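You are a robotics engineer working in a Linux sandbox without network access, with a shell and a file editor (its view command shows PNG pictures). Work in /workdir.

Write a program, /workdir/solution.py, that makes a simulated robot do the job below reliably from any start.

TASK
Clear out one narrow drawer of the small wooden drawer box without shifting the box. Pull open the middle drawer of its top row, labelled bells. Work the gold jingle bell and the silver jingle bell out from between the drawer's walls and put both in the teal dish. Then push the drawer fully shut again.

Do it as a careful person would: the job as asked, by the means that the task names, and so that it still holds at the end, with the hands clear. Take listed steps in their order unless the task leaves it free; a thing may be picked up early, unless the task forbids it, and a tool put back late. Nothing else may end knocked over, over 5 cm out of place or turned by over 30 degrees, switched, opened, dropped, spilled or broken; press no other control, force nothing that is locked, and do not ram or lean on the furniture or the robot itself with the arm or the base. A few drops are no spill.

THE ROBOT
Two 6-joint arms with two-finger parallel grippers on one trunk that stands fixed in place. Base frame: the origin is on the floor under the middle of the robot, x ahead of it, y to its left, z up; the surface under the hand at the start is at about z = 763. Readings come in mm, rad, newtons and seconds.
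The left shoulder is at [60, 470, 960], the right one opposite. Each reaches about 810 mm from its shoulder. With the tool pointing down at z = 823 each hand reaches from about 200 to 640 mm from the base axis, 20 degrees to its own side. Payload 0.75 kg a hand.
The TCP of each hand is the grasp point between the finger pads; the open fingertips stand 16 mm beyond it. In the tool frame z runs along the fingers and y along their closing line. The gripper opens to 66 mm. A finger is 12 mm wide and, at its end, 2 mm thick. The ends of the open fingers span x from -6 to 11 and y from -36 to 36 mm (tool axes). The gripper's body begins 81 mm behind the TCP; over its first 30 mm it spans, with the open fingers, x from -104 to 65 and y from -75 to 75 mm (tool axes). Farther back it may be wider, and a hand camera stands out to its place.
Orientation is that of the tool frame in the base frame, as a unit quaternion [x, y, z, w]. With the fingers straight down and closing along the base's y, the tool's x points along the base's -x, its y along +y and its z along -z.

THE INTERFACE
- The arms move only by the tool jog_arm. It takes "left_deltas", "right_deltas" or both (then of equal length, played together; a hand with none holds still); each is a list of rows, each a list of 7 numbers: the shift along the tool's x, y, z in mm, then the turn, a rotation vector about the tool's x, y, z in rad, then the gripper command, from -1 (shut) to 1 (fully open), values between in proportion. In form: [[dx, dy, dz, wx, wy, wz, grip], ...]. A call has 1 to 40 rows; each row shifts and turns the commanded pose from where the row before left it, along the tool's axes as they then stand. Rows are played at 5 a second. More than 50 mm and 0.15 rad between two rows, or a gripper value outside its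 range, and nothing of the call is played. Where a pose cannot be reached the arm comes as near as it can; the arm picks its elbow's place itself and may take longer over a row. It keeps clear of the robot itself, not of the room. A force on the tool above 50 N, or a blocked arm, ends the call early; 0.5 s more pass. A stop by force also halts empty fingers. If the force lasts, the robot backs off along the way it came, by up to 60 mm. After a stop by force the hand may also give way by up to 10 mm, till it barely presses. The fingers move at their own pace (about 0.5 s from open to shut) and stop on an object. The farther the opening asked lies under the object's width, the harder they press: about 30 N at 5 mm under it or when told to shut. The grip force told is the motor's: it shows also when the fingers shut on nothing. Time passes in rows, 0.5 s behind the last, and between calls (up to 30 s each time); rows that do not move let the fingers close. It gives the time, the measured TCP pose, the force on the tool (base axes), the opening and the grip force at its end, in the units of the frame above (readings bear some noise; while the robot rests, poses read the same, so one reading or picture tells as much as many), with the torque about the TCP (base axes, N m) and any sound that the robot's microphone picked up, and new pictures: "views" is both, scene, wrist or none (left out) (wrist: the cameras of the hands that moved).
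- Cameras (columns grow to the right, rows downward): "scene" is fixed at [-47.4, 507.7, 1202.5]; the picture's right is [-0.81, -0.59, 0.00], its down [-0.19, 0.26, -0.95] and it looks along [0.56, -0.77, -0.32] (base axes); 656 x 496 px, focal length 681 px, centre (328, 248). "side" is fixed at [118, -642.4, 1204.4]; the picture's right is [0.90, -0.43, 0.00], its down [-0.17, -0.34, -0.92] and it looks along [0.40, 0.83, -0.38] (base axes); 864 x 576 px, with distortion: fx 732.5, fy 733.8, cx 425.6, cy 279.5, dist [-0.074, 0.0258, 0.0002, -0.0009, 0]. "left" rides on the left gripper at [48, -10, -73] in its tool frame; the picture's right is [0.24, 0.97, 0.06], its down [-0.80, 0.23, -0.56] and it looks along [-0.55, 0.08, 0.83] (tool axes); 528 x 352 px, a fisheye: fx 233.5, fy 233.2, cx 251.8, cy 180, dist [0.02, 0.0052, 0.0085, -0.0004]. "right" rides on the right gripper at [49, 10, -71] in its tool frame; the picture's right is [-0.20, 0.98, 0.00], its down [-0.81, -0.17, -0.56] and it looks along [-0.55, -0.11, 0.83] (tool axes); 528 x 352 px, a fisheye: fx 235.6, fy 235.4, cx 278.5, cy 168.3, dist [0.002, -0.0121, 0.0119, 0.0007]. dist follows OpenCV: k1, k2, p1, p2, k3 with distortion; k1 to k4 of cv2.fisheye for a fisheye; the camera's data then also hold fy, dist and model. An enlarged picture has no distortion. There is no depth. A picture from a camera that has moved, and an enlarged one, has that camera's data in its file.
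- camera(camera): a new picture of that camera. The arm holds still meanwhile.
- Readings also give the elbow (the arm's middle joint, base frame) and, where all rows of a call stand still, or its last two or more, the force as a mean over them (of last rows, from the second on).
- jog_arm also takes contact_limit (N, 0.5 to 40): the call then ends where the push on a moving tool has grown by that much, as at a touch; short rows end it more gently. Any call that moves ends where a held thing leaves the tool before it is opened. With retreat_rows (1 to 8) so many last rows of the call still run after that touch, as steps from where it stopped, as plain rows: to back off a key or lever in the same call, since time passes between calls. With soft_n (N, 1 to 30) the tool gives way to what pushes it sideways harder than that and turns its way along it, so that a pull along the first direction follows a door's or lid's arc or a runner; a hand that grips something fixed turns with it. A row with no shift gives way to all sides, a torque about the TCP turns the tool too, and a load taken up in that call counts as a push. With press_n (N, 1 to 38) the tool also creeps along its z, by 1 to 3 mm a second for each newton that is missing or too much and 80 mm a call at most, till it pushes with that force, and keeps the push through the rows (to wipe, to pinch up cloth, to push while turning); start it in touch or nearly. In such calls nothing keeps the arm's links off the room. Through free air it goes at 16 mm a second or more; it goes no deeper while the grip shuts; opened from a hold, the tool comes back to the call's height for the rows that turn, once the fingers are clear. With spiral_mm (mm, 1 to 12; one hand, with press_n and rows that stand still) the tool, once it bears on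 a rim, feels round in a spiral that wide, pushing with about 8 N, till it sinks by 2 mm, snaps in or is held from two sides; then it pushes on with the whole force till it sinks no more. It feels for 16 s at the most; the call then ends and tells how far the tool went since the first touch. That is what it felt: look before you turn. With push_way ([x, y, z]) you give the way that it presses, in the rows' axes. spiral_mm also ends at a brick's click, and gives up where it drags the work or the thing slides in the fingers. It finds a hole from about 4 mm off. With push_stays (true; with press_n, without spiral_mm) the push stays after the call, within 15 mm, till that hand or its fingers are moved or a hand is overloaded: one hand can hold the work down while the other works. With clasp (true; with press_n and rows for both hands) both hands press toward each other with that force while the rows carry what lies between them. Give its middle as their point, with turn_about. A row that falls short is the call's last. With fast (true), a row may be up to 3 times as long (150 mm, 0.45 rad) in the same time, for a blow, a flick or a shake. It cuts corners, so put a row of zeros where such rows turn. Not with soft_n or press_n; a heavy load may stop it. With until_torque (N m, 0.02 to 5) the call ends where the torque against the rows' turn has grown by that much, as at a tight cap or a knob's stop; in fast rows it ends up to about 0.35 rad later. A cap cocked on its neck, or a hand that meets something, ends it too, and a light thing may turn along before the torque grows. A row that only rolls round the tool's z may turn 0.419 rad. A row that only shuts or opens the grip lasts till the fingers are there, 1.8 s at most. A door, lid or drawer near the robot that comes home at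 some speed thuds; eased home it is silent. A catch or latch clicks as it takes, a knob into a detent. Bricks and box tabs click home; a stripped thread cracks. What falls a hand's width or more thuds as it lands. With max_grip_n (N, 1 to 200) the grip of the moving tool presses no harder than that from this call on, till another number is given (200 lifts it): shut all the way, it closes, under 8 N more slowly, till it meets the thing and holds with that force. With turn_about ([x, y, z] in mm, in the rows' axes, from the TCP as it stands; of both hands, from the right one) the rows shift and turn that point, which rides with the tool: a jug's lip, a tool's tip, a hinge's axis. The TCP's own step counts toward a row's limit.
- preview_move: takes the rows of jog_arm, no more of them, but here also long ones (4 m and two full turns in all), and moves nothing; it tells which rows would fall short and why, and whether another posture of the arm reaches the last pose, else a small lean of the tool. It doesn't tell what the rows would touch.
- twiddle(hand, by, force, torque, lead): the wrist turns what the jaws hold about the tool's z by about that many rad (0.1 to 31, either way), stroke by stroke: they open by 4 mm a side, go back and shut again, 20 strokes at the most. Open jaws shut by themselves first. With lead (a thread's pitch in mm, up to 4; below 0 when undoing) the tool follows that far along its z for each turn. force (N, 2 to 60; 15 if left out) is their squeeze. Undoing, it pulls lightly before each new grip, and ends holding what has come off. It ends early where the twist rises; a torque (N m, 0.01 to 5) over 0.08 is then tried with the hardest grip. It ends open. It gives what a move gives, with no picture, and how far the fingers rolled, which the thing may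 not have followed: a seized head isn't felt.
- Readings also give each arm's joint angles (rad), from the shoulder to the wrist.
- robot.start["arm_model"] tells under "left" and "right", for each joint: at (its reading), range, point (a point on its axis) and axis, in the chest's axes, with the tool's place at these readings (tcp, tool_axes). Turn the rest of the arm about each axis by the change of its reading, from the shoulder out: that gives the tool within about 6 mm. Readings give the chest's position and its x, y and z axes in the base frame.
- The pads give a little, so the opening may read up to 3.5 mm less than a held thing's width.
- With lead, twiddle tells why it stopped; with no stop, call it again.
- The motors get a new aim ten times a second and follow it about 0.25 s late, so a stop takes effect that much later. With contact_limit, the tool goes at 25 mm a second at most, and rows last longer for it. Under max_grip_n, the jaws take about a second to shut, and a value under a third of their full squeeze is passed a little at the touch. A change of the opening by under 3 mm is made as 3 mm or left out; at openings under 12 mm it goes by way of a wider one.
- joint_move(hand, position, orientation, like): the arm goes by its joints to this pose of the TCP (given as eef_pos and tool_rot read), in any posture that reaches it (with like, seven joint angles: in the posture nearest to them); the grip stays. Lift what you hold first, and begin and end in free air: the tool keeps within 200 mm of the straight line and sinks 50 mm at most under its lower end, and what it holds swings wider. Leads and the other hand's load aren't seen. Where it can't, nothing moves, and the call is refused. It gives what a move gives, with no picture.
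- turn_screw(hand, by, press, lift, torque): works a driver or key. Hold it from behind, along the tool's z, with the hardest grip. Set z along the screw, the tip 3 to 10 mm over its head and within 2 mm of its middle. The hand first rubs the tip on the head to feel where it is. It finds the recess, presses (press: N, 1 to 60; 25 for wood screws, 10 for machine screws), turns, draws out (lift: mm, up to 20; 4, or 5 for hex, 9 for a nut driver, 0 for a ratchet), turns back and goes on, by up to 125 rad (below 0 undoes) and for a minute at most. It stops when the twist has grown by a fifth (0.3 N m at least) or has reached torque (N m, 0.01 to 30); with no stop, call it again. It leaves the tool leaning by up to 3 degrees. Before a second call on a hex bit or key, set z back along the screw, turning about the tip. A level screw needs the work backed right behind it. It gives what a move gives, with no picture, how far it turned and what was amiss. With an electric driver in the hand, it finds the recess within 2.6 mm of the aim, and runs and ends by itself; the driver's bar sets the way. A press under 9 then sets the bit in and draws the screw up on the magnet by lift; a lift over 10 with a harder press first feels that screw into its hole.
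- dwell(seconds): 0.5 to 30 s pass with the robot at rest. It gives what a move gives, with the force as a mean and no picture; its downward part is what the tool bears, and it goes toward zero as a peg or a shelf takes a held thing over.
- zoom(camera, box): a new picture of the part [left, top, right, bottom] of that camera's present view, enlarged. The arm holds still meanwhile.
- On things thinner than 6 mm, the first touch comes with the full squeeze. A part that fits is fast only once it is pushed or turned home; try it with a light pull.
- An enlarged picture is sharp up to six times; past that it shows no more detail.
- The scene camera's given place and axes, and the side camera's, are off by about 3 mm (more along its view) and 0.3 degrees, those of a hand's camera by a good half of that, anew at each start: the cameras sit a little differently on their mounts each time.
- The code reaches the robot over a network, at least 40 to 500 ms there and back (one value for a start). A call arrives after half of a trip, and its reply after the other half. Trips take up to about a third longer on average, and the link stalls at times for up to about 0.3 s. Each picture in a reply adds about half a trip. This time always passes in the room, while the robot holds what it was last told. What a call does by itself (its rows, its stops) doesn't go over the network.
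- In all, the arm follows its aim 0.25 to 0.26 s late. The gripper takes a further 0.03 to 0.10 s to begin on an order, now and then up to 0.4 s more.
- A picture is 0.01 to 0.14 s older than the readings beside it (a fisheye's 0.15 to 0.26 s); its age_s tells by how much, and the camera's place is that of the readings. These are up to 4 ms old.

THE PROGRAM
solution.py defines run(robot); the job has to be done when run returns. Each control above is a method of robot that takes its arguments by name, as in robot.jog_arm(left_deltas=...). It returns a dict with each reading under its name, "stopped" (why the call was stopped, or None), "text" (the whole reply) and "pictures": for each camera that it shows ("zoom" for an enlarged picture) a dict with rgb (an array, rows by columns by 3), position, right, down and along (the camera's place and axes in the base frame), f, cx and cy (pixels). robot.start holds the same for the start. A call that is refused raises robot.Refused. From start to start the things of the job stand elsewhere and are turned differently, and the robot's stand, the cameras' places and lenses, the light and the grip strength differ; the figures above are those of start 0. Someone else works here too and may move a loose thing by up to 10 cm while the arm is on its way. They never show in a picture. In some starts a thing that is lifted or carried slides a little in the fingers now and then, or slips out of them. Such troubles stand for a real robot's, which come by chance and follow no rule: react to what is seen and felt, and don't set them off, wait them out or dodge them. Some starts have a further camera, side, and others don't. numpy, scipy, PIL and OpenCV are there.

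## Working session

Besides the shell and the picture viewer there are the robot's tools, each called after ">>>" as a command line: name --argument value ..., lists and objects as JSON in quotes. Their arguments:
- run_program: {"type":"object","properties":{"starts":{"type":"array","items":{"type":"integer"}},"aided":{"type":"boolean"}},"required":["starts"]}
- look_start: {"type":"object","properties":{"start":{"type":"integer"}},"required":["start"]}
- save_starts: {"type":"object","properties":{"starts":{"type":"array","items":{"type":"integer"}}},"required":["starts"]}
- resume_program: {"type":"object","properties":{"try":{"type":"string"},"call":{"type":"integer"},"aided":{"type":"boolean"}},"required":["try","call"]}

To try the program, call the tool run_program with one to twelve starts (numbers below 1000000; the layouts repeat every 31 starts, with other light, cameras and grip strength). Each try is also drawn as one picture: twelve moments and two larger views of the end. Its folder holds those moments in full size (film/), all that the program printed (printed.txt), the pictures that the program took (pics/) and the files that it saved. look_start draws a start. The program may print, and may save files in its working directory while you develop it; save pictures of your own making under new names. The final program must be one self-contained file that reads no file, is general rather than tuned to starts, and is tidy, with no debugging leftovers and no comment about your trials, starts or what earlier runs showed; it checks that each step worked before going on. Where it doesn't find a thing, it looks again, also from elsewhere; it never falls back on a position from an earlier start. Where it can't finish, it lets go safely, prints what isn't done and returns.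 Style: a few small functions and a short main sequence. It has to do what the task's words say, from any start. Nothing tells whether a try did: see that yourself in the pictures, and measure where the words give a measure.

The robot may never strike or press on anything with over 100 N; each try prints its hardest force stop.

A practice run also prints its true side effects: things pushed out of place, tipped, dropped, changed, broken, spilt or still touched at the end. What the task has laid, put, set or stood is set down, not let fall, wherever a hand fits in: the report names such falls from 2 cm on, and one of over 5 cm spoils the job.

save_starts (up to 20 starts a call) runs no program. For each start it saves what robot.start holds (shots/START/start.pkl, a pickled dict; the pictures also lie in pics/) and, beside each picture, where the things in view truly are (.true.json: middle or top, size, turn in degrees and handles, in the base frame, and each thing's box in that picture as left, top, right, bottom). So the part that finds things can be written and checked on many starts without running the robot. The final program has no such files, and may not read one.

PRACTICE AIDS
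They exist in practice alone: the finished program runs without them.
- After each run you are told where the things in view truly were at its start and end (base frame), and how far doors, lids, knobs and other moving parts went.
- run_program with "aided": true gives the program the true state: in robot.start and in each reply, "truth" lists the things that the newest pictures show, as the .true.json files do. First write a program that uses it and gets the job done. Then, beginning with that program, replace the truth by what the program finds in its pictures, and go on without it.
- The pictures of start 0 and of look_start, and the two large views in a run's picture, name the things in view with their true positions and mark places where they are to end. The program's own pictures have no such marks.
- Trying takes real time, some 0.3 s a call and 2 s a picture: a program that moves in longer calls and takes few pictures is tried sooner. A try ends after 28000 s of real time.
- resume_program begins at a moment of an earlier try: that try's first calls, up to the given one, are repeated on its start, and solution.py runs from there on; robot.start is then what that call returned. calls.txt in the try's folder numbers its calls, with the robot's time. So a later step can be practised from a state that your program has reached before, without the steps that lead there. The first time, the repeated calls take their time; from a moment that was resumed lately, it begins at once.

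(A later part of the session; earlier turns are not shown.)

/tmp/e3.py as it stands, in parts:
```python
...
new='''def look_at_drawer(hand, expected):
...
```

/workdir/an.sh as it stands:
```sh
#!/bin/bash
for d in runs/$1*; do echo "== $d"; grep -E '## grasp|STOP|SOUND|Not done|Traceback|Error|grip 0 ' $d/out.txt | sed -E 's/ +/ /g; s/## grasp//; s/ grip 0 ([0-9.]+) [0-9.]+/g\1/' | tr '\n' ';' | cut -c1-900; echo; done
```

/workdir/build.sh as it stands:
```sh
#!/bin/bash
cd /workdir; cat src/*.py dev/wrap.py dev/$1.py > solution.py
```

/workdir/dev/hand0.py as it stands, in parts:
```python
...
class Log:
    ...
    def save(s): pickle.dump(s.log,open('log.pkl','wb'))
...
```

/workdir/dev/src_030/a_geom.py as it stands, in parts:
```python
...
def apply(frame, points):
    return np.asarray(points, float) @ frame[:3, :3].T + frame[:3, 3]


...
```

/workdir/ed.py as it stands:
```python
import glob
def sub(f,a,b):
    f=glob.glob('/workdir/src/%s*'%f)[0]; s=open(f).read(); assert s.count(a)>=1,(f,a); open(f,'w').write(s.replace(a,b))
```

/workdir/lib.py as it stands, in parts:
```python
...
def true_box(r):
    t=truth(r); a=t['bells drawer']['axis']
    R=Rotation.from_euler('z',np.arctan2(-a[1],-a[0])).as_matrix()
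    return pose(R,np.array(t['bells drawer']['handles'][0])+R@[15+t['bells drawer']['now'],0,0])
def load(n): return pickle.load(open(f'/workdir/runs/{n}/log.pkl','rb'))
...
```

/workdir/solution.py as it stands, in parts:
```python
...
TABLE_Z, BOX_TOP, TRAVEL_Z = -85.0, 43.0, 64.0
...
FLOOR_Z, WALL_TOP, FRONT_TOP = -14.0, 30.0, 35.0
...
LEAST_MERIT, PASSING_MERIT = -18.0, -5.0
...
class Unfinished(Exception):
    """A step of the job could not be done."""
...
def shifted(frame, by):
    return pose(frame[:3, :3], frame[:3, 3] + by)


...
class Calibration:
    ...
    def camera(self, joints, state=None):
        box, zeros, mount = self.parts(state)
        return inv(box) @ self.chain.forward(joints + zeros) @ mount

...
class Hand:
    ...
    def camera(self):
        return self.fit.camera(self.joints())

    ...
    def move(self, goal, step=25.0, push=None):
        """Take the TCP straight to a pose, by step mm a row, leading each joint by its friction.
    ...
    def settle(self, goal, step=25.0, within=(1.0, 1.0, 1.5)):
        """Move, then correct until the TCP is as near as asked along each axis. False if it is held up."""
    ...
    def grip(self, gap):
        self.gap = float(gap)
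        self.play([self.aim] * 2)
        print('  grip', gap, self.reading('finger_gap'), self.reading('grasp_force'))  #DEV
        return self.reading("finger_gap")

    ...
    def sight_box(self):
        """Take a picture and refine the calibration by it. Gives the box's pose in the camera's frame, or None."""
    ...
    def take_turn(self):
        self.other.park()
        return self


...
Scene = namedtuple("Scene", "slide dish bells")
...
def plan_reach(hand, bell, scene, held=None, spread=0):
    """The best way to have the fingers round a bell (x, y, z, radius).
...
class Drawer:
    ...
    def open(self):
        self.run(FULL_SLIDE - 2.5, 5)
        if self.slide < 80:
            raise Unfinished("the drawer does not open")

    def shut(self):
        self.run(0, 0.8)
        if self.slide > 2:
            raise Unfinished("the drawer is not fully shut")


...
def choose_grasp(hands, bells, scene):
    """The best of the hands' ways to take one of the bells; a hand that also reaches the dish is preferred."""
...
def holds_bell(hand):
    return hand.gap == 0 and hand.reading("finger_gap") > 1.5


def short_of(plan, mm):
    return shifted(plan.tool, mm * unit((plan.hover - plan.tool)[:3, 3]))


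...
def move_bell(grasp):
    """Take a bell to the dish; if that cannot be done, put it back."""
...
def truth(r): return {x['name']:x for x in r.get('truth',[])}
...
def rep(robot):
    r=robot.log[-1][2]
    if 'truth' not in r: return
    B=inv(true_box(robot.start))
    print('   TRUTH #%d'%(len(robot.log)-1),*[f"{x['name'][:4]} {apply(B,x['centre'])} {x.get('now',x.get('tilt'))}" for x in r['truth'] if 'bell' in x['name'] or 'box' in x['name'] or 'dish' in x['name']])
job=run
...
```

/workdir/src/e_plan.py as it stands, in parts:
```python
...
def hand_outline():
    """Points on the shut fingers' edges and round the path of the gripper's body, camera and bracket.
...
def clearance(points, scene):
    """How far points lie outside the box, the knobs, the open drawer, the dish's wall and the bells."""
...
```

```bash
cd /workdir; python - <<'E'
from ed import sub
sub('e','''        return axes, point, aside, 2 * bell[3] + choices[9], place, place + way_out * (TRAVEL_Z - bell[2])
''','''        gap = (2 * bell[3] + choices[9]) * (bell[3] > 0)
        return axes, point, aside, gap, place, place + way_out * (TRAVEL_Z - bell[2])
''')
sub('e','''    """The best way to have the fingers round a bell (x, y, z, radius).
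''','''    """The best way to have the fingers round a bell (x, y, z, radius); with a radius of 0 they are shut.
''')
sub('g','''    grasps = [grasp for grasp in grasps if grasp.merit > LEAST_MERIT]
    if not grasps:
        raise Unfinished("a bell lies where the fingers do not fit")
''','')
sub('g','''def take_bell(grasp):
    """Go in along the fingers, close on the bell and lift it out. True if it is in the hand then."""
    hand = grasp.hand.take_turn()
    hand.gap = grasp.gap
    hand.move(grasp.hover)
    hand.sight_box()
    if (hand.settle(short_of(grasp, 28), 12, 3) and hand.settle(short_of(grasp, 12), 5, (1.5, 1.5, 3))
            and hand.settle(grasp.tool, 3, 1.5) and not -6 < hand.grip(0) - 2 * grasp.bell[3] < 3):
        hand.grip(grasp.gap)
    rep(hand.robot)  #DEV
    hand.move(short_of(grasp, 20), 4)
    hand.settle(grasp.hover, 10, 8)
    rep(hand.robot)  #DEV
    return holds_bell(hand)
''','''@contextmanager
def reaching_in(plan):
    """Go in along the fingers and afterwards out again. Gives whether they got all the way."""
    if plan.merit < LEAST_MERIT:
        raise Unfinished("a bell lies where the fingers do not fit")
    hand = plan.hand.take_turn()
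    hand.gap = plan.gap
    hand.move(plan.hover)
    hand.sight_box()
    yield (hand.settle(short_of(plan, 28), 12, 3) and hand.settle(short_of(plan, 12), 5, (1.5, 1.5, 3))
           and hand.settle(plan.tool, 3, 1.5))
    rep(hand.robot)  #DEV
    hand.move(short_of(plan, 20), 4)
    hand.settle(plan.hover, 10, 8)
    rep(hand.robot)  #DEV


def cornered(grasp):
    return grasp.merit < CRAMPED_MERIT and grasp.bell[2] > FLOOR_Z and abs(grasp.bell[1]) > 20


def sweep_bell(hands, bell, scene):
    """Set shut fingertips between a bell's shoulder and the drawer's side, and sweep the bell toward the middle."""
    inward = np.array([0, -np.sign(bell[1]), 0])
    spot = np.r_[bell[:3] - 5.5 * inward + [0, 0, 7], 0]
    plan = max((plan_reach(hand, spot, scene) for hand in hands), key=lambda plan: plan.merit)
    print('## grasp SWEEP', plan.hand.side, bell, 'merit %.1f' % plan.merit)  #DEV
    with reaching_in(plan) as arrived:
        if arrived:
            rep(plan.hand.robot)  #DEV
            plan.hand.move(shifted(plan.tool, 14 * inward), 2)


def take_bell(grasp):
    """Close the fingers on a bell and lift it out. True if it is in the hand then."""
    with reaching_in(grasp) as arrived:
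        if arrived and not -6 < grasp.hand.grip(0) - 2 * grasp.bell[3] < 3:
            grasp.hand.grip(grasp.gap)
    return holds_bell(grasp.hand)
''')
sub('g','''        lifted += move_bell(choose_grasp(hands, bells, Scene(drawer.slide, dish, bells + delivered)))
''','''        grasp = choose_grasp(hands, bells, Scene(drawer.slide, dish, bells + delivered))
        if cornered(grasp):
            sweep_bell(hands, grasp.bell, grasp.scene)
        else:
            lifted += move_bell(grasp)
''')
sub('a','LEAST_MERIT, PASSING_MERIT = -18.0, -5.0','LEAST_MERIT, CRAMPED_MERIT, PASSING_MERIT = -18.0, -10.0, -5.0')
E
cat > dev/resume.py <<'E'
def main(robot):
    old=pickle.load(open('/workdir/shots/%s/start.pkl'%START,'rb'))
    print(robot.start.keys())
    for k in old:
        if k not in robot.start: robot.start[k]=old[k]
    robot.start['pictures']={}
    tr={}
    for side in ('left','right','scene'):
        r=robot.camera(camera=side); robot.start['pictures'][side]=r['pictures'][side]; tr.update(truth(r))
    robot.start['truth']=list(tr.values())
    job(robot)
E
./build.sh resume; echo "START=6210" >> solution.py; head -42 runs/031_start6210/calls.txt | awk '{printf "%s:%s:%s ",$1,$2,substr($4,1,1)}'
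```

```text
1:2.0:j 2:4.4:j 3:4.5:c 4:6.2:j 5:6.3:c 6:8.4:j 7:8.5:c 8:10.6:j 9:10.8:c 10:12.7:j 11:12.8:c 12:14.8:j 13:15.0:c 14:19.0:j 15:22.4:j 16:22.5:c 17:25.1:j 18:25.2:c 19:27.8:j 20:27.9:c 21:30.4:j 22:30.6:c 23:32.5:j 24:32.6:c 25:35.2:j 26:35.3:c 27:44.1:j 28:46.3:j 29:46.4:c 30:54.8:j 31:54.9:c 32:58.4:j 33:63.0:j 34:65.0:j 35:66.2:j 36:67.8:j 37:72.3:j 38:74.1:j 39:74.2:c 40:76.0:j 41:77.2:j 42:79.0:j 
```

>>> save_starts --starts '[6210,5043]'

```text
shots/6210: start.pkl, pics/000_scene.true.json, pics/000_right.true.json, pics/000_left.true.json, pics/000_side.true.json
shots/5043: start.pkl, pics/000_scene.true.json, pics/000_right.true.json, pics/000_left.true.json
```

>>> resume_program --try "031_start6210" --call 31 --aided true

```text
start 6210: the program ran to its end; ended at 827 s after 369 calls; force stops 0; side effects: none; picture: runs/034_start6210/film.png
truly, at the start (base frame, mm): bells drawer middle [513.0, -63.0, 839.0], slid to 0.0 (shut 0.0, open 95.0); sorting dish middle [309.0, -179.0, 767.0], turned 104.0 degrees; small drawer box middle [523.0, -64.0, 818.0], turned -95.0 degrees; twine drawer middle [504.0, -156.0, 839.0], slid to 0.0 (shut 0.0, open 95.0); buttons drawer middle [521.0, 29.0, 839.0], slid to 0.0 (shut 0.0, open 95.0); spare drawer middle [504.0, -156.0, 778.0], slid to 0.0 (shut 0.0, open 95.0); foam drawer middle [521.0, 29.0, 778.0], slid to 0.0 (shut 0.0, open 95.0); enamel dot backing film middle [467.0, 153.0, 755.0], turned -147.0 degrees; large enamel dot middle [497.0, 159.0, 757.0], turned -147.0 degrees; large enamel dot middle [490.0, 168.0, 757.0], turned -147.0 degrees; gems drawer middle [513.0, -63.0, 778.0], slid to 0.0 (shut 0.0, open 95.0); large enamel dot middle [484.0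, 178.0, 757.0], turned -147.0 degrees; large enamel dot middle [478.0, 188.0, 757.0], turned -147.0 degrees; blue pulpboard tag middle [491.0, 248.0, 755.0], turned -103.0 degrees; ink pad lid middle [591.0, -369.0, 767.0], turned -79.0 degrees; press crank middle [733.0, 114.0, 887.0], turned to 0.0 degrees (shut 0.0, open 1080.0)
truly, at the end (base frame, mm): bells drawer middle [520.0, -55.0, 839.0], slid to 0.0 (shut 0.0, open 95.0); jingle bell middle [568.0, -77.0, 834.0], turned 136.0 degrees; sorting dish middle [309.0, -179.0, 767.0], turned 104.0 degrees; jingle bell middle [326.0, -199.0, 767.0], turned 18.0 degrees; small drawer box middle [530.0, -56.0, 818.0], turned -97.0 degrees; cocoa card middle [490.0, -516.0, 762.0], turned -93.0 degrees; cream pulpboard tag middle [508.0, 344.0, 755.0], turned -83.0 degrees; blue pulpboard tag middle [491.0, 248.0, 755.0], turned -103.0 degrees; twine spool middle [489.0, -128.0, 841.0], turned -97.0 degrees; twine drawer middle [509.0, -147.0, 839.0], slid to 0.0 (shut 0.0, open 95.0); pull tab middle [506.0, -594.0, 762.0], slid to -0.0 (shut 0.0, open 12.0); large enamel dot middle [478.0, 188.0, 757.0], turned -147.0 degrees; ink pad lid middle [591.0, -369.0, 767.0], turned -79.0 degrees; glass craft mat middle [562.0, -533.0, 757.0], turned -95.0 degrees; large enamel dot middle [484.0, 178.0, 757.0], turned -147.0 degrees; spare drawer middle [509.0, -147.0, 778.0], slid to 0.0 (shut 0.0, open 95.0)
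truly, parts that move: bells drawer slides from 0 (shut) to 95 (open) mm: 0 at the start, 0 to 95 on the way, 0 at the end; twine drawer slides from 0 (shut) to 95 (open) mm: 0 at the start, 0 to 0 on the way, 0 at the end; buttons drawer slides from 0 (shut) to 95 (open) mm: 0 at the start, 0 to 0 on the way, 0 at the end; spare drawer slides from 0 (shut) to 95 (open) mm: 0 at the start, 0 to 0 on the way, 0 at the end; foam drawer slides from 0 (shut) to 95 (open) mm: 0 at the start, 0 to 0 on the way, 0 at the end; gems drawer slides from 0 (shut) to 95 (open) mm: 0 at the start, 0 to 0 on the way, 0 at the end; press crank turns from 0 (shut) to 1080 (open) degrees: 0 at the start, 0 to 0 on the way, 0 at the end; pull tab slides from 0 (shut) to 12 (open) mm: -0 at the start, -0 to -0 on the way, -0 at the end
```

```bash
cd /workdir; d=$(ls -td runs/* | head -1); echo $d; ./an.sh ${d#runs/}; grep -E "TRUTH|## " $d/out.txt | grep -E "jing|##" | sed -E 's/sort \[[^]]*\] [0-9]+ //; s/ +/ /g' | cut -c1-170 | head -30; tail -3 $d/out.txt | cut -c1-300
```

```text
runs/034_start6210
== runs/034_start6210
g15.1; right [-33. -30.6 -7. 9. ] merit -3.2;g15.7; SWEEP left [ 9.2 -29.6 -7. 9. ] merit -6.1; right [ 15.2 -16.6 -7. 9.1] merit -8.7; right [ 18.6 -16.4 -7. 9. ] merit -11.3; right [ 19.3 -16.1 -7. 7.9] merit -11.2;g15.1; right [ 14.6 -16.9 -7. 9. ] merit -8.6;g15.1; right [ 14.1 -17.4 -7. 9. ] merit -8.5; right [ 18.9 -16. -7. 9. ] merit -10.9;Not done: not both bells are in the dish;g15.1;

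 TRUTH #67 bell [-35.1 0.2 0. ] 94.1 jing [ 7.7 -29.1 -5. ] 0 jing [-34.4 -29.9 -5. ] 0 smal [ 68.3 0.5 -21. ] 0
 TRUTH #75 bell [-35.1 0.2 0. ] 94.1 jing [ 7.7 -29.1 -5. ] 0 jing [-34.4 -29.9 -5. ] 0 smal [ 68.3 0.5 -21. ] 0
## grasp right [-33. -30.6 -7. 9. ] merit -3.2
 TRUTH #82 bell [-35.1 0.2 0. ] 94.1 jing [ 7.7 -29.1 -5. ] 0 jing [-34.4 -29.9 -5. ] 0 smal [ 68.3 0.5 -21. ] 0
 TRUTH #84 bell [-35.1 0.2 0. ] 94.1 jing [ 7.7 -29.1 -5. ] 0 jing [-47.9 -14. 66. ] 0 smal [ 68.3 0.5 -21. ] 0
 TRUTH #89 bell [-35.1 0.2 0. ] 94.1 jing [ 7.7 -29.1 -5. ] 0 jing [-122.8 -141.2 -66. ] 1 smal [ 68.3 0.5 -21. ] 0
 TRUTH #92 bell [-35.1 0.2 0. ] 94.1 jing [ 7.7 -29.1 -5. ] 0 jing [-114.8 -151.6 -72. ] 74 smal [ 68.3 0.5 -21. ] 0
 TRUTH #100 bell [-35.1 0.2 0. ] 94.1 jing [ 7.7 -29.1 -5. ] 0 jing [-114.8 -151.6 -72. ] 74 smal [ 68.3 0.5 -21. ] 0
 TRUTH #108 bell [-35.1 0.2 0. ] 94.1 jing [ 7.7 -29.1 -5. ] 0 jing [-114.8 -151.6 -72. ] 74 smal [ 68.3 0.5 -21. ] 0
## grasp SWEEP left [ 9.2 -29.6 -7. 9. ] merit -6.1
 TRUTH #116 bell [-35.1 0.2 0. ] 94.1 jing [ 10.5 -26.8 -5. ] 0 jing [-114.8 -151.6 -72. ] 74 smal [ 68.3 0.5 -21. ] 0
 TRUTH #117 bell [-35.1 0.2 0. ] 94.1 jing [ 13.5 -15.5 -5. ] 0 jing [-114.8 -151.6 -72. ] 74 smal [ 68.3 0.5 -21. ] 0
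 TRUTH #119 bell [-35.1 0.2 0. ] 94.1 jing [ 13.5 -15.5 -5. ] 0 jing [-114.8 -151.6 -72. ] 74 smal [ 68.3 0.5 -21. ] 0
 TRUTH #128 bell [-35.1 0.2 0. ] 94.1 jing [ 13.5 -15.5 -5. ] 0 jing [-114.8 -151.6 -72. ] 74 smal [ 68.3 0.5 -21. ] 0
 TRUTH #136 bell [-35.1 0.2 0. ] 94.1 jing [ 13.5 -15.5 -5. ] 0 jing [-114.8 -151.6 -72. ] 74 smal [ 68.3 0.5 -21. ] 0
## grasp right [ 15.2 -16.6 -7. 9.1] merit -8.7
 TRUTH #141 bell [-31.1 0.6 0. ] 90.4 jing [ 17.5 -15.1 -5. ] 0 smal [ 69.3 0.6 -21. ] 0
 TRUTH #143 bell [-31.1 0.6 0. ] 90.4 jing [ 17.5 -15.1 -5. ] 0 smal [ 69.3 0.6 -21. ] 0
 TRUTH #151 bell [-31.1 0.6 0. ] 90.4 jing [ 17.5 -15.1 -5. ] 0 jing [-114.8 -151.6 -72. ] 74 smal [ 69.3 0.6 -21. ] 0
 TRUTH #159 bell [-31.1 0.6 0. ] 90.4 jing [ 17.5 -15.1 -5. ] 0 jing [-114.8 -151.6 -72. ] 74 smal [ 69.3 0.6 -21. ] 0
## grasp right [ 18.6 -16.4 -7. 9. ] merit -11.3
 TRUTH #169 bell [-27.4 3.9 0. ] 87.7 jing [ 21.3 -12.8 -5. ] 0 smal [ 70.1 2.6 -21. ] 0
 TRUTH #171 bell [-27.4 3.9 0. ] 87.7 jing [ 21.3 -12.8 -5. ] 0 smal [ 70.1 2.6 -21. ] 0
 TRUTH #179 bell [-27.4 3.9 0. ] 87.7 jing [ 21.3 -12.8 -5. ] 0 jing [-114.8 -151.6 -72. ] 74 smal [ 70.1 2.6 -21. ] 0
 TRUTH #187 bell [-27.4 3.9 0. ] 87.7 jing [ 21.3 -12.8 -5. ] 0 jing [-114.8 -151.6 -72. ] 74 smal [ 70.1 2.6 -21. ] 0
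## grasp right [ 19.3 -16.1 -7. 7.9] merit -11.2
 TRUTH #197 bell [-21.5 5.4 0. ] 84.6 jing [ 27.2 -11.3 -5. ] 0 smal [ 72. 3.8 -21. ] 0
 TRUTH #199 bell [-21.5 5.4 0. ] 84.7 jing [ 27.2 -11.3 -5. ] 0 smal [ 72. 3.8 -21. ] 0
 TRUTH #207 bell [-21.5 5.4 0. ] 84.7 jing [ 27.2 -11.3 -5. ] 0 jing [-114.8 -151.6 -72. ] 74 smal [ 72. 3.8 -21. ] 0
 TRUTH #209 bell [-21.5 5.4 0. ] 84.7 jing [ 27.2 -11.3 -5. ] 0 jing [-114.8 -151.6 -72. ] 74 smal [ 72. 3.8 -21. ] 0
  label contrast 0.49 slide 0.2
  grip 36.0 36.1 0.0
  move r [-145.5 -369.5  211.6] err [-2.9 -1.6 -3.3] F [10.   4.9  3.9] gap 36.1 t 827.1 # 369
```

```bash
cd /workdir
d=runs/034_start6210; awk '/## grasp right \[ *15.2/{f=1} f{print; n++} n>10{exit}' $d/out.txt | cut -c1-200; grep -E "plan right \[ *1[0-9]\.[0-9] +-1" $d/out.txt; ls $d/film; for r in 027_start4002 027_start4003 028_start4003 028_start4011 029_start4019; do grep -E "plan (right|left) \[ *[0-9]+\.[0-9]? " runs/$r/out.txt | tail -2; ./an.sh $r | tail -2; done
```

```text
## grasp right [ 15.2 -16.6  -7.    9.1] merit -8.7
  move r [-58.7  11.9  72.2] err [ 0.2 -0.7  0.1] F [ -4.1 -11.3   1.5] gap 26.0 t 350.3 # 137
  sight 60 True chi 2 jump [-0.  -0.  -0.1] box [449.4 -52.5 838.4] zeros [ -5.7  -2.9   6.6  39.1  -8.7 -58.5] mount [-3.3  0.7 -0.6]
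  move r [-14.4  -5.7  21.5] err [ 1.5 -1.8  0.4] F [0.2 4.5 6. ] gap 26.0 t 352.5 # 139
  move r [-4.2 -9.7  9.9] err [ 1.2 -0.6  6.7] F [-11.  -17.6   8.6] gap 25.2 t 354.2 # 140
  move r [-4.6 -9.6  9.3] err [ 1.6 -0.5  7.1] F [-10.2 -17.8  10.7] gap 25.2 t 355.4 # 141
   TRUTH #141 bell [-31.1   0.6   0. ] 90.4 jing [ 17.5 -15.1  -5. ] 0 sort [-133.5 -133.2  -72. ] 0 smal [ 69.3   0.6 -21. ] 0
  move r [-9.3 -7.7 15.7] err [ 4.2 -3.  -0.2] F [ -5.1 -13.    3.4] gap 25.8 t 356.6 # 142
  move r [-58.7  11.9  72.2] err [ 0.2 -0.4 -0.9] F [ 0.9  0.9 -8.9] gap 26.0 t 359.3 # 143
   TRUTH #143 bell [-31.1   0.6   0. ] 90.4 jing [ 17.5 -15.1  -5. ] 0 sort [-133.5 -133.2  -72. ] 0 smal [ 69.3   0.6 -21. ] 0
  move r [-170.3 -163.4   81.9] err [-0.1  1.7  2.4] F [ 6.6 12.5 -0.5] gap 66.1 t 367.3 # 144
  plan right [ 15.2 -16.6  -7.    9.1] merit -8.7 [  12.9  -41.7 -116.7    3.5    0.    14.4    0.     0.     0.     7.3] room -0.5
  plan right [ 18.6 -16.4  -7.    9. ] merit -11.3 [  11.5  -41.2 -122.5    3.7    0.    15.6    0.     0.     0.     6.8] room -1.1
  plan right [ 19.3 -16.1  -7.    7.9] merit -11.2 [  11.5  -41.2 -122.6    4.2    0.    16.2    0.     0.     0.     9.3] room -0.9
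  plan right [ 14.6 -16.9  -7.    9. ] merit -8.6 [  11.9  -41.8 -116.     3.4    0.    14.4    0.     0.     0.     7.2] room -0.3
  plan right [ 14.1 -17.4  -7.    9. ] merit -8.5 [  13.   -41.  -114.1    4.1    0.    14.4    0.     0.     0.     8.5] room -0.5
  plan right [ 18.9 -16.   -7.    9. ] merit -10.9 [   9.3  -44.3 -121.6    2.3    0.    15.1    0.     0.     0.     6.3] room -0.6
00_0s.png
01_25s.png
02_56s.png
03_88s.png
04_131s.png
05_166s.png
06_229s.png
07_299s.png
08_400s.png
09_535s.png
10_678s.png
11_827s.png
  plan right [19.4  4.5 -7.   9.2] merit -8.0 [  31.6  -28.  -127.4    3.7    0.    13.4    0.     0.     0.     5.7] room -0.6
  plan left [19.4  4.5 -7.   9.2] merit -8.2 [ 23.7  34.7 127.4   3.8   0.   13.4   0.    0.    0.    5.7] room -0.5
g14.8; left [-42.4 -24. -7. 9.2] merit -2.1;g16.6; right [19.4 4.5 -7. 9.2] merit -8.0;g16.6;g14.8;

  plan right [14.   8.6 -7.   9. ] merit -6.9 [  35.2  -22.7 -136.5    2.2    0.    12.     0.     0.     0.     5.7] room -0.0
  plan left [14.   8.6 -7.   9. ] merit -20.8 [ 37.2  27.4 139.5   2.4   0.   10.9   0.    0.    0.    9. ] room -6.0
g15.1; right [-25.7 -7.6 -7. 9. ] merit -2.9;g16.2; right [14. 8.6 -7. 9. ] merit -6.9;g16.2;g15.1;

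  plan right [12.4 19.6 -7.   9.1] merit -8.6 [  39.3  -17.2 -145.     4.2    0.    14.8    0.     0.     0.     8. ] room -0.4
  plan left [12.4 19.6 -7.   9.1] merit -18.4 [ 31.   34.2 144.2   1.5   0.   14.    0.    0.    0.    9.5] room -4.6
g15.0; right [-28.2 -7.5 -7. 9. ] merit -2.7;g16.0; right [12.4 19.6 -7. 9.1] merit -8.6;g16.0;g15.1;g15.1;

  plan left [14.6 -5.4 -7.   8.5] merit -6.7 [ 31.1  26.6 130.3   2.9   0.   12.2   0.    0.    0.    5.9] room -0.1
  plan right [14.6 -5.4 -7.   8.5] merit -13.0 [ 32.2 -39.2  56.4   5.1   0.    9.7   0.    0.    0.   10.7] room -3.5
g14.8; left [-37.2 -21.6 -7. 8.5] merit -2.3;g15.2; right [-41.1 -7.2 -7. 8.5] merit -3.1;g15.0; left [14.6 -5.4 -7. 8.5] merit -6.7;g15.1;STOP stopped in row 4 (left hand): the held thing left the tool; the commanded pose is now the ; right [-26.4 -4.9 -7. 7.6] merit -3.6;g14.8;g14.8;

  plan left [ 9.8 15.1 -7.   9.5] merit -6.7 [ 13.9  39.2 114.2   2.    0.   12.1   0.    0.    0.    6.7] room 0.1
  plan right [ 9.8 15.1 -7.   9.5] merit -6.7 [  33.3  -25.8 -130.6    2.1    0.    12.1    0.     0.     0.     6.1] room 0.2
g15.0; left [-29.8 -14.5 -7. 9.2] merit -2.8;g16.3; right [ 9.8 15.1 -7. 9.5] merit -6.7;g16.8;g15.0;
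```

```bash
cd /workdir; cat > t66.py <<'E'
from lib import *
O,P=hand_outline()
def show(run,idx):
    log=load(run); 
    for i in idx:
        k=log[i][1]; T=k['tool']; gap=log[i][2][('right' if 'right_deltas' in k else 'left')+'_finger_gap']; sl=truth(log[i][2])['bells drawer']['now']
        sc=Scene(sl,np.array([-133,-133,-59,46]),[]); pts=apply(T,O+gap*P); c=clearance(pts,sc)
        print(run,i,'slide',sl,'gap',gap,'tcp',T[:3,3],'x',T[:3,0].round(2).tolist(),'y',T[:3,1].round(2).tolist(),'z',T[:3,2].round(2).tolist(),'err',(T-k['goal'])[:3,3])
        shown=[]
        for j in np.argsort(c)[:60]:
            if c[j]<c.min()+5 and all(norm(pts[j]-q)>22 for q in shown): shown.append(pts[j]); print('      ',(O+gap*P)[j],pts[j],'%.1f'%c[j])
        for name,line in dict(front=[[-sl,y,35] for y in (-44,-22,0,22,44)],knob=[[-sl-20,0,8]],left=[[x,41,30] for x in (-90,-70,-50,-30,-10)],right=[[x,-41,30] for x in (-90,-70,-50,-30,-10)],top=[[-.5,y,43] for y in (-80,-60,-40,-20,0,20,40,60,80)]).items():
            print('   ',name,*apply(inv(T),line).round().astype(int))
if __name__=='__main__': show(sys.argv[1],map(int,sys.argv[2:]))
E
python t66.py 034_start6210 139 140 169 197; grep -nE "^  move r \[ *-?[0-9]{1,2}\.[0-9]? +-?[0-9]{1,2}\.[0-9]? +-?[0-9]{1,2}\.[0-9]? *\]" runs/034_start6210/out.txt | cut -c1-130 | sed -n 16,50p
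```

```text
034_start6210 139 slide 94.1 gap 26.0 tcp [-12.9  -7.5  22. ] x [0.75, -0.06, 0.66] y [-0.21, -0.97, 0.15] z [0.63, -0.25, -0.73] err [ 1.5 -1.8  0.4]
       [-23.2 -38.7 -41. ] [-48.   41.5  30.8] -1.0
       [ 13.  -24.2  -8. ] [-3.2 17.1 32.8] 3.2
    front [-50  54 -52] [-51  33 -57] [-52  12 -63] [-54  -9 -68] [-55 -31 -74]
    knob [-85  12 -56]
    left [-55 -29 -67] [-40 -34 -54] [-25 -38 -42] [-10 -42 -29] [  5 -46 -16]
    right [-50  50 -46] [-35  46 -34] [-20  41 -21] [-5 37 -8] [ 9 33  4]
    top [27 71 11] [26 51  6] [25 32  1] [24 13 -4] [23 -7 -9] [ 22 -26 -15] [ 20 -45 -20] [ 19 -65 -25] [ 18 -84 -30]
034_start6210 140 slide 90.4 gap 25.2 tcp [ -3.  -10.3  16.6] x [0.74, -0.06, 0.67] y [-0.21, -0.97, 0.14] z [0.64, -0.25, -0.73] err [ 1.2 -0.6  6.7]
       [ 15.4 -29.  -20. ] [ 1.8 21.8 37.3] -2.3
       [-26.6 -39.6 -50. ] [-46.1  42.1  29.4] -1.7
       [ 13.6  12.6 -11. ] [ -2.7 -20.6  35.5] 2.2
    front [-50  54 -61] [-52  33 -66] [-53  11 -72] [-54 -10 -77] [-56 -31 -83]
    knob [-86  12 -65]
    left [-59 -29 -78] [-44 -33 -65] [-29 -38 -53] [-14 -42 -40] [  1 -46 -27]
    right [-53  50 -58] [-39  46 -45] [-24  42 -32] [ -9  37 -19] [ 6 33 -7]
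    top [24 71  0] [23 51 -5] [ 21  32 -10] [ 20  13 -15] [ 19  -7 -20] [ 18 -26 -25] [ 16 -45 -30] [ 15 -65 -35] [ 14 -84 -40]
034_start6210 169 slide 87.7 gap 23.8 tcp [ 2.7 -6.  13.3] x [0.76, 0.02, 0.65] y [-0.15, -0.97, 0.2] z [0.63, -0.25, -0.74] err [-4.1  6.9 11.7]
       [ 16.6 -31.  -26. ] [ 3.5 30.7 37. ] -4.0
       [-27.7 -38.9 -53. ] [-46.1  44.4  26.7] -4.0
       [ 14.8  11.9 -17. ] [  1.5 -13.1  37.7] -2.0
    front [-55  55 -64] [-55  33 -69] [-55  12 -74] [-54  -9 -80] [-54 -31 -85]
    knob [-87  10 -67]
    left [-59 -28 -82] [-44 -31 -70] [-29 -34 -57] [-13 -37 -44] [  2 -40 -32]
    right [-60  51 -62] [-45  48 -49] [-30  45 -37] [-15  42 -24] [  1  39 -12]
    top [16 78 -6] [ 16  59 -11] [ 16  39 -15] [ 17  20 -20] [ 17   1 -25] [ 17 -19 -30] [ 18 -38 -35] [ 18 -58 -40] [ 18 -77 -45]
034_start6210 197 slide 84.6 gap 24.1 tcp [ 3.7 -6.  13.4] x [0.76, 0.02, 0.65] y [-0.15, -0.97, 0.2] z [0.63, -0.25, -0.74] err [-3.   6.5 11.8]
       [ 16.6 -31.1 -26. ] [ 4.5 30.9 37.1] -5.0
       [-27.7 -39.  -53. ] [-45.2  44.4  26.8] -4.0
       [ 14.8  12.1 -17. ] [  2.5 -13.2  37.9] -3.0
    front [-54  54 -62] [-54  33 -68] [-53  11 -73] [-53 -10 -78] [-52 -31 -84]
    knob [-86   9 -66]
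    left [-60 -29 -83] [-45 -31 -70] [-29 -34 -58] [-14 -37 -45] [  1 -40 -32]
    right [-61  51 -63] [-46  48 -50] [-31  45 -37] [-16  42 -25] [  0  39 -12]
    top [15 78 -6] [ 15  59 -11] [ 15  39 -16] [ 16  20 -21] [ 16   1 -26] [ 16 -19 -31] [ 17 -38 -36] [ 17 -57 -41] [ 17 -77 -46]
112:  move r [-38.6 -20.1  23.7] err [0.7 1.4 3.1] F [ 9.2 13.3 -3.7] gap 15.7 t 226.6 # 83
113:  move r [-47.8  -8.6  75.4] err [-0.8 -0.4 -0.1] F [-15.  -23.7  -4.2] gap 15.7 t 228.6 # 84
138:  move r [-59.9 -32.1  83.4] err [ 1.1 -0.3  0.6] F [-10.3 -13.3   0.8] gap 66.1 t 263.7 # 103
140:  move r [-58.1 -50.3  76.5] err [ 1.8 -0.6  0.5] F [10.1 14.1 -1.3] gap 66.1 t 266.3 # 106
177:  move r [-59.9 -32.1  83.4] err [0.5 0.8 2. ] F [-6.  -6.5  1.4] gap 66.1 t 331.1 # 131
179:  move r [-58.1 -50.2  76.5] err [ 1.2 -0.4  0.8] F [11.3 14.5 -1. ] gap 66.1 t 333.8 # 134
188:  move r [-58.7  11.9  72.2] err [ 0.2 -0.7  0.1] F [ -4.1 -11.3   1.5] gap 26.0 t 350.3 # 137
190:  move r [-14.4  -5.7  21.5] err [ 1.5 -1.8  0.4] F [0.2 4.5 6. ] gap 26.0 t 352.5 # 139
191:  move r [-4.2 -9.7  9.9] err [ 1.2 -0.6  6.7] F [-11.  -17.6   8.6] gap 25.2 t 354.2 # 140
192:  move r [-4.6 -9.6  9.3] err [ 1.6 -0.5  7.1] F [-10.2 -17.8  10.7] gap 25.2 t 355.4 # 141
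194:  move r [-9.3 -7.7 15.7] err [ 4.2 -3.  -0.2] F [ -5.1 -13.    3.4] gap 25.8 t 356.6 # 142
195:  move r [-58.7  11.9  72.2] err [ 0.2 -0.4 -0.9] F [ 0.9  0.9 -8.9] gap 26.0 t 359.3 # 143
209:  move r [-55.7 -32.   83.4] err [ 1.2 -0.2 -1.3] F [-7.2 -8.7  0.5] gap 66.1 t 380.1 # 154
211:  move r [-53.9 -50.3  76.5] err [0.4 0.3 0.6] F [11.9 14.4 -1.2] gap 66.1 t 382.8 # 157
220:  move r [-53.4  13.8  73.1] err [-0.3 -0.5 -1.1] F [ -6.9 -19.1  -0.7] gap 24.9 t 399.6 # 160
222:  move r [-11.2  -4.7  22.8] err [ 0.1 -2.  -0.4] F [0.2 4.2 5.2] gap 24.9 t 401.8 # 162
223:  move r [-1.3 -9.  11. ] err [-0.4 -0.7  3.1] F [ -9.8 -13.5   8.2] gap 24.4 t 403.5 # 163
224:  move r [-1.2 -8.8 10.4] err [ 0.3 -0.8  4. ] F [ -9.  -14.9   7.7] gap 24.4 t 404.5 # 164
225:  move r [-1.4 -8.4  9. ] err [ 0.6 -0.7  5.2] F [-11.4 -20.4   8. ] gap 24.1 t 405.7 # 165
226:  move r [-1.7 -8.3  7.6] err [ 1.1 -0.4  6.5] F [ -8.8 -17.   10.5] gap 24.1 t 406.9 # 166
227:  move r [-2.2 -8.5  6.2] err [1.8 1.3 7.7] F [-10.6 -20.5   8.6] gap 24.1 t 408.1 # 167
228:  move r [  6.2 -12.3   2.1] err [-3.8  5.9 11.3] F [-6.8 -0.8 14. ] gap 24.1 t 409.9 # 168
229:  move r [  6.8 -12.9   1.5] err [-4.1  6.9 11.7] F [-14.1 -16.5  14. ] gap 23.8 t 411.8 # 169
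231:  move r [-6.2 -6.8 16.9] err [-0.6  0.5  1. ] F [ 1.3  0.7 -8. ] gap 24.9 t 413.2 # 170
232:  move r [-53.4  13.8  73.1] err [ 0.4 -0.6  0.2] F [ 0.3  1.  -8.3] gap 24.9 t 415.7 # 171
246:  move r [-53.1 -32.   83.5] err [-0.1 -0.8 -0.3] F [-10.5 -12.7  -1. ] gap 66.1 t 436.8 # 182
248:  move r [-51.3 -50.3  76.5] err [ 0.9 -0.4  0.2] F [12.2 14.6 -2.4] gap 66.1 t 439.4 # 185
257:  move r [-53.7  14.1  73.2] err [-0.1 -1.1 -3.1] F [ -8.5 -22.7  -1.4] gap 24.9 t 455.9 # 188
259:  move r [-11.3  -4.3  22.9] err [ 1.2 -0.7 -0.8] F [-1.   1.4  5.8] gap 24.9 t 458.4 # 190
260:  move r [-1.4 -8.7 11.1] err [0.7 1.1 6.4] F [-2.8 -0.7 10.8] gap 24.1 t 459.9 # 191
261:  move r [-1.6 -9.  10.5] err [1.9 0.5 3.8] F [ 5.6 11.8 10.3] gap 24.1 t 461.1 # 192
262:  move r [-2.8 -9.1  9.1] err [3.3 0.7 5.5] F [ 7.8 13.5 10.8] gap 24.1 t 462.3 # 193
263:  move r [-4.1 -9.3  7.7] err [4.1 0.2 7. ] F [11.5 16.7 11.8] gap 24.6 t 463.5 # 194
264:  move r [-5.1 -9.   6.3] err [5.  0.  8.4] F [ 8.4 10.3 10.7] gap 24.6 t 464.7 # 195
265:  move r [  6.  -11.9   2.2] err [-2.6  5.6 11.4] F [-13.9 -16.2  12.4] gap 24.1 t 466.6 # 196
```

```bash
cd /workdir; cat > t67.py <<'E'
from lib import *
for run in '027_start4002 027_start4003 028_start4003 028_start4011 029_start4019 034_start6210'.split():
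    log=load(run); B=inv(true_box(log[0][2])); last=-9
    for i,(n,k,r) in enumerate(log):
        if n=='jog_arm' and 'goal' in k and 'bells drawer' in truth(r):
            T=k['tool']; g=k['goal'][:3,3]
            if -8<g[0]<30 and abs(g[1])<40 and g[2]<11.5:
                d=truth(r)['bells drawer']; c=apply(B,d['centre']); fx=c[0]-59
                line=[[fx,c[1]+y,35] for y in (-44,-22,0,22,44)]
                print(run[4:],i,'R' if 'right_deltas' in k else 'L','err',(T-k['goal'])[:3,3],'sl',d['now'],*apply(inv(T),line).round().astype(int))
E
python t67.py
```

```text
start4002 114 R err [-0.6  1.   0.7] sl 91.8 [-54  38 -84] [-54  16 -81] [-54  -5 -79] [-54 -27 -77] [-54 -49 -74]
start4002 115 R err [-1.3  1.3  0.4] sl 91.8 [-52  39 -95] [-52  17 -92] [-52  -5 -90] [-53 -27 -88] [-53 -49 -85]
start4003 121 R err [-1.2 -0.1 -0.4] sl 90.0 [-53  34 -84] [-52  12 -80] [-52 -10 -77] [-51 -32 -74] [-50 -53 -71]
start4003 122 R err [0.1 0.7 0.2] sl 90.0 [-55  34 -96] [-54  12 -93] [-53  -9 -90] [-52 -31 -87] [-51 -53 -83]
start4003 120 R err [-0.4  1.3  1.4] sl 92.7 [-57  30 -87] [-54   9 -82] [-51 -12 -76] [-48 -33 -71] [-45 -54 -65]
start4003 121 R err [-0.9 -0.5  1.6] sl 92.7 [-56  29 -98] [-53   8 -93] [-50 -13 -87] [-48 -34 -82] [-45 -55 -77]
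start4003 122 R err [-0.5 -0.1  1.9] sl 92.7 [-56  29 -99] [-53   8 -93] [-51 -13 -88] [-48 -34 -82] [-45 -56 -77]
start4011 176 L err [-0.6  0.6  0. ] sl 92.5 [-51  51 -72] [-52  29 -74] [-53   7 -76] [-53 -15 -78] [-54 -37 -81]
start4011 177 L err [-0.5  0.2  0.9] sl 88.3 [-50  50 -81] [-50  28 -83] [-51   6 -85] [-51 -16 -87] [-52 -38 -89]
start4019 136 R err [-0.2  1.5  2.4] sl 92.8 [-55  33 -82] [-53  11 -78] [-51 -10 -73] [-49 -31 -69] [-46 -53 -64]
start4019 137 R err [0.3 2.2 2.9] sl 92.8 [-56  32 -83] [-54  11 -78] [-51 -10 -74] [-49 -32 -69] [-47 -53 -64]
start4019 138 R err [0.6 3.4 4.3] sl 92.8 [-56  32 -83] [-54  11 -78] [-51 -10 -74] [-49 -32 -69] [-47 -53 -64]
start4019 139 R err [-0.1  4.7  6. ] sl 93.6 [-56  33 -84] [-54  12 -79] [-51 -10 -74] [-49 -31 -69] [-47 -52 -64]
start4019 140 R err [-0.4  5.9  8.2] sl 93.5 [-55  32 -84] [-53  11 -79] [-51 -10 -74] [-49 -32 -69] [-46 -53 -64]
start4019 141 R err [-1.3  0.8  2. ] sl 89.3 [-52  33 -92] [-50  12 -88] [-47 -10 -83] [-45 -31 -78] [-43 -53 -74]
start4019 142 R err [-0.3  1.2  2.3] sl 88.2 [-52  33 -93] [-50  12 -88] [-47 -10 -83] [-45 -31 -79] [-43 -52 -74]
start4019 143 R err [-0.   1.9  3.4] sl 87.9 [-52  33 -93] [-50  12 -88] [-47 -10 -84] [-45 -31 -79] [-43 -53 -74]
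start4019 144 R err [0.7 2.5 4.4] sl 87.4 [-51  33 -93] [-49  11 -88] [-47 -10 -84] [-44 -31 -79] [-42 -53 -74]
start4019 145 R err [0.2 3.4 5.7] sl 88.2 [-51  32 -93] [-49  11 -88] [-47 -10 -83] [-44 -32 -79] [-42 -53 -74]
start6210 116 L err [-0.2 -0.1 -0.3] sl 94.1 [-57  39 -69] [-55  19 -78] [-54  -1 -86] [-52 -21 -95] [ -51  -41 -103]
start6210 117 L err [ 0.3 -1.2  1. ] sl 94.1 [-58  51 -64] [-57  31 -73] [-55  11 -81] [-54 -10 -90] [-52 -30 -98]
start6210 140 R err [ 1.2 -0.6  6.7] sl 90.4 [-50  53 -61] [-51  32 -66] [-53  11 -72] [-54 -10 -77] [-56 -32 -83]
start6210 141 R err [ 1.6 -0.5  7.1] sl 90.4 [-49  54 -61] [-51  33 -66] [-52  12 -72] [-54 -10 -77] [-55 -31 -83]
start6210 163 R err [-0.4 -0.7  3.1] sl 89.9 [-56  50 -61] [-55  29 -67] [-55   8 -73] [-54 -13 -79] [-54 -35 -85]
start6210 164 R err [ 0.3 -0.8  4. ] sl 89.3 [-56  50 -61] [-55  29 -67] [-54   7 -73] [-53 -14 -79] [-53 -35 -85]
start6210 165 R err [ 0.6 -0.7  5.2] sl 89.3 [-56  50 -61] [-55  29 -67] [-54   7 -73] [-54 -14 -79] [-53 -35 -85]
start6210 166 R err [ 1.1 -0.4  6.5] sl 89.2 [-55  50 -62] [-55  29 -68] [-54   8 -73] [-54 -13 -79] [-53 -35 -85]
start6210 167 R err [1.8 1.3 7.7] sl 89.2 [-54  51 -62] [-54  30 -67] [-54   8 -73] [-53 -13 -79] [-53 -34 -84]
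start6210 168 R err [-3.8  5.9 11.3] sl 87.7 [-55  50 -63] [-54  29 -69] [-54   8 -74] [-53 -14 -80] [-53 -35 -85]
start6210 169 R err [-4.1  6.9 11.7] sl 87.7 [-54  51 -64] [-54  29 -69] [-54   8 -75] [-53 -13 -80] [-53 -35 -85]
start6210 191 R err [0.7 1.1 6.4] sl 85.3 [-54  48 -57] [-53  26 -62] [-52   5 -68] [-52 -16 -74] [-51 -37 -80]
start6210 192 R err [1.9 0.5 3.8] sl 85.3 [-52  47 -59] [-51  26 -65] [-51   5 -71] [-50 -16 -77] [-49 -37 -82]
start6210 193 R err [3.3 0.7 5.5] sl 85.2 [-51  48 -59] [-51  26 -65] [-50   5 -71] [-50 -16 -77] [-49 -37 -83]
start6210 194 R err [4.1 0.2 7. ] sl 85.2 [-50  47 -60] [-50  26 -65] [-50   5 -71] [-49 -16 -77] [-49 -37 -83]
start6210 195 R err [5.  0.  8.4] sl 85.3 [-50  48 -59] [-50  26 -65] [-50   5 -71] [-49 -16 -77] [-49 -37 -83]
start6210 196 R err [-2.6  5.6 11.4] sl 84.6 [-51  48 -61] [-50  27 -66] [-50   5 -72] [-50 -16 -77] [-49 -37 -82]
start6210 197 R err [-3.   6.5 11.8] sl 84.6 [-51  48 -61] [-50  27 -66] [-50   6 -72] [-50 -16 -77] [-49 -37 -83]
start6210 246 R err [ 2.3 -2.4  3.2] sl 87.1 [-43  47 -61] [-45  26 -67] [-46   4 -72] [-47 -17 -78] [-49 -38 -84]
start6210 247 R err [ 1.8 -3.2  3.6] sl 87.2 [-42  47 -60] [-44  26 -66] [-46   5 -72] [-47 -17 -77] [-49 -38 -83]
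start6210 248 R err [ 2.7 -4.3  4.9] sl 87.2 [-42  47 -60] [-44  26 -66] [-46   5 -72] [-47 -16 -77] [-49 -38 -83]
start6210 249 R err [ 3.4 -3.   6. ] sl 87.2 [-42  47 -61] [-44  26 -66] [-45   4 -72] [-47 -17 -78] [-49 -38 -83]
start6210 250 R err [-3.4  4.3 10.8] sl 85.7 [-42  47 -62] [-44  26 -68] [-45   5 -73] [-47 -17 -78] [-49 -38 -84]
start6210 251 R err [-3.6  5.3 11.2] sl 85.7 [-42  47 -63] [-44  26 -68] [-46   5 -73] [-47 -16 -79] [-49 -38 -84]
start6210 298 R err [-0.1 -0.5  4.2] sl 95.0 [-46  45 -64] [-48  24 -69] [-50   3 -74] [-52 -19 -79] [-54 -40 -84]
start6210 299 R err [-0.  -1.1  3.8] sl 94.9 [-45  45 -65] [-47  24 -70] [-50   3 -75] [-52 -19 -80] [-54 -40 -85]
start6210 300 R err [ 0.3 -0.5  5.2] sl 94.9 [-45  45 -65] [-47  24 -70] [-49   3 -75] [-51 -18 -80] [-54 -40 -85]
start6210 301 R err [1.3 0.1 6.5] sl 94.9 [-45  45 -66] [-47  23 -71] [-49   2 -75] [-52 -19 -80] [-54 -41 -85]
start6210 302 R err [1.9 0.3 5.8] sl 94.8 [-43  45 -67] [-46  24 -72] [-48   2 -77] [-50 -19 -82] [-53 -40 -87]
start6210 303 R err [-2.4  3.8  9.4] sl 91.3 [-43  45 -68] [-46  23 -73] [-48   2 -78] [-50 -20 -82] [-52 -41 -87]
start6210 304 R err [-2.5  4.9  9.9] sl 91.3 [-44  45 -68] [-46  24 -73] [-48   2 -78] [-51 -19 -82] [-53 -40 -87]
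start6210 330 R err [-1.1 -1.2  6.8] sl 86.3 [-49  41 -55] [-48  20 -62] [-47   0 -69] [-46 -21 -76] [-46 -42 -82]
start6210 331 R err [1.  0.4 7.4] sl 85.2 [-49  41 -56] [-48  21 -62] [-47   0 -69] [-47 -21 -76] [-46 -42 -82]
```

```bash
cd /workdir; python - <<'E'
from PIL import Image
a=Image.open('runs/034_start6210/film/08_400s.png'); print(a.size)
b=Image.open('start0/pics/000_side.png'); c=Image.open('start0/pics/000_scene.png'); print(b.size,c.size)
m=Image.new('RGB',(1520,1100)); m.paste(b,(0,0)); m.paste(c,(864,0)); m.paste(a,(0,580)); m.save('v/m.png')
E
```

```text
(640, 400)
(864, 576) (656, 496)
```

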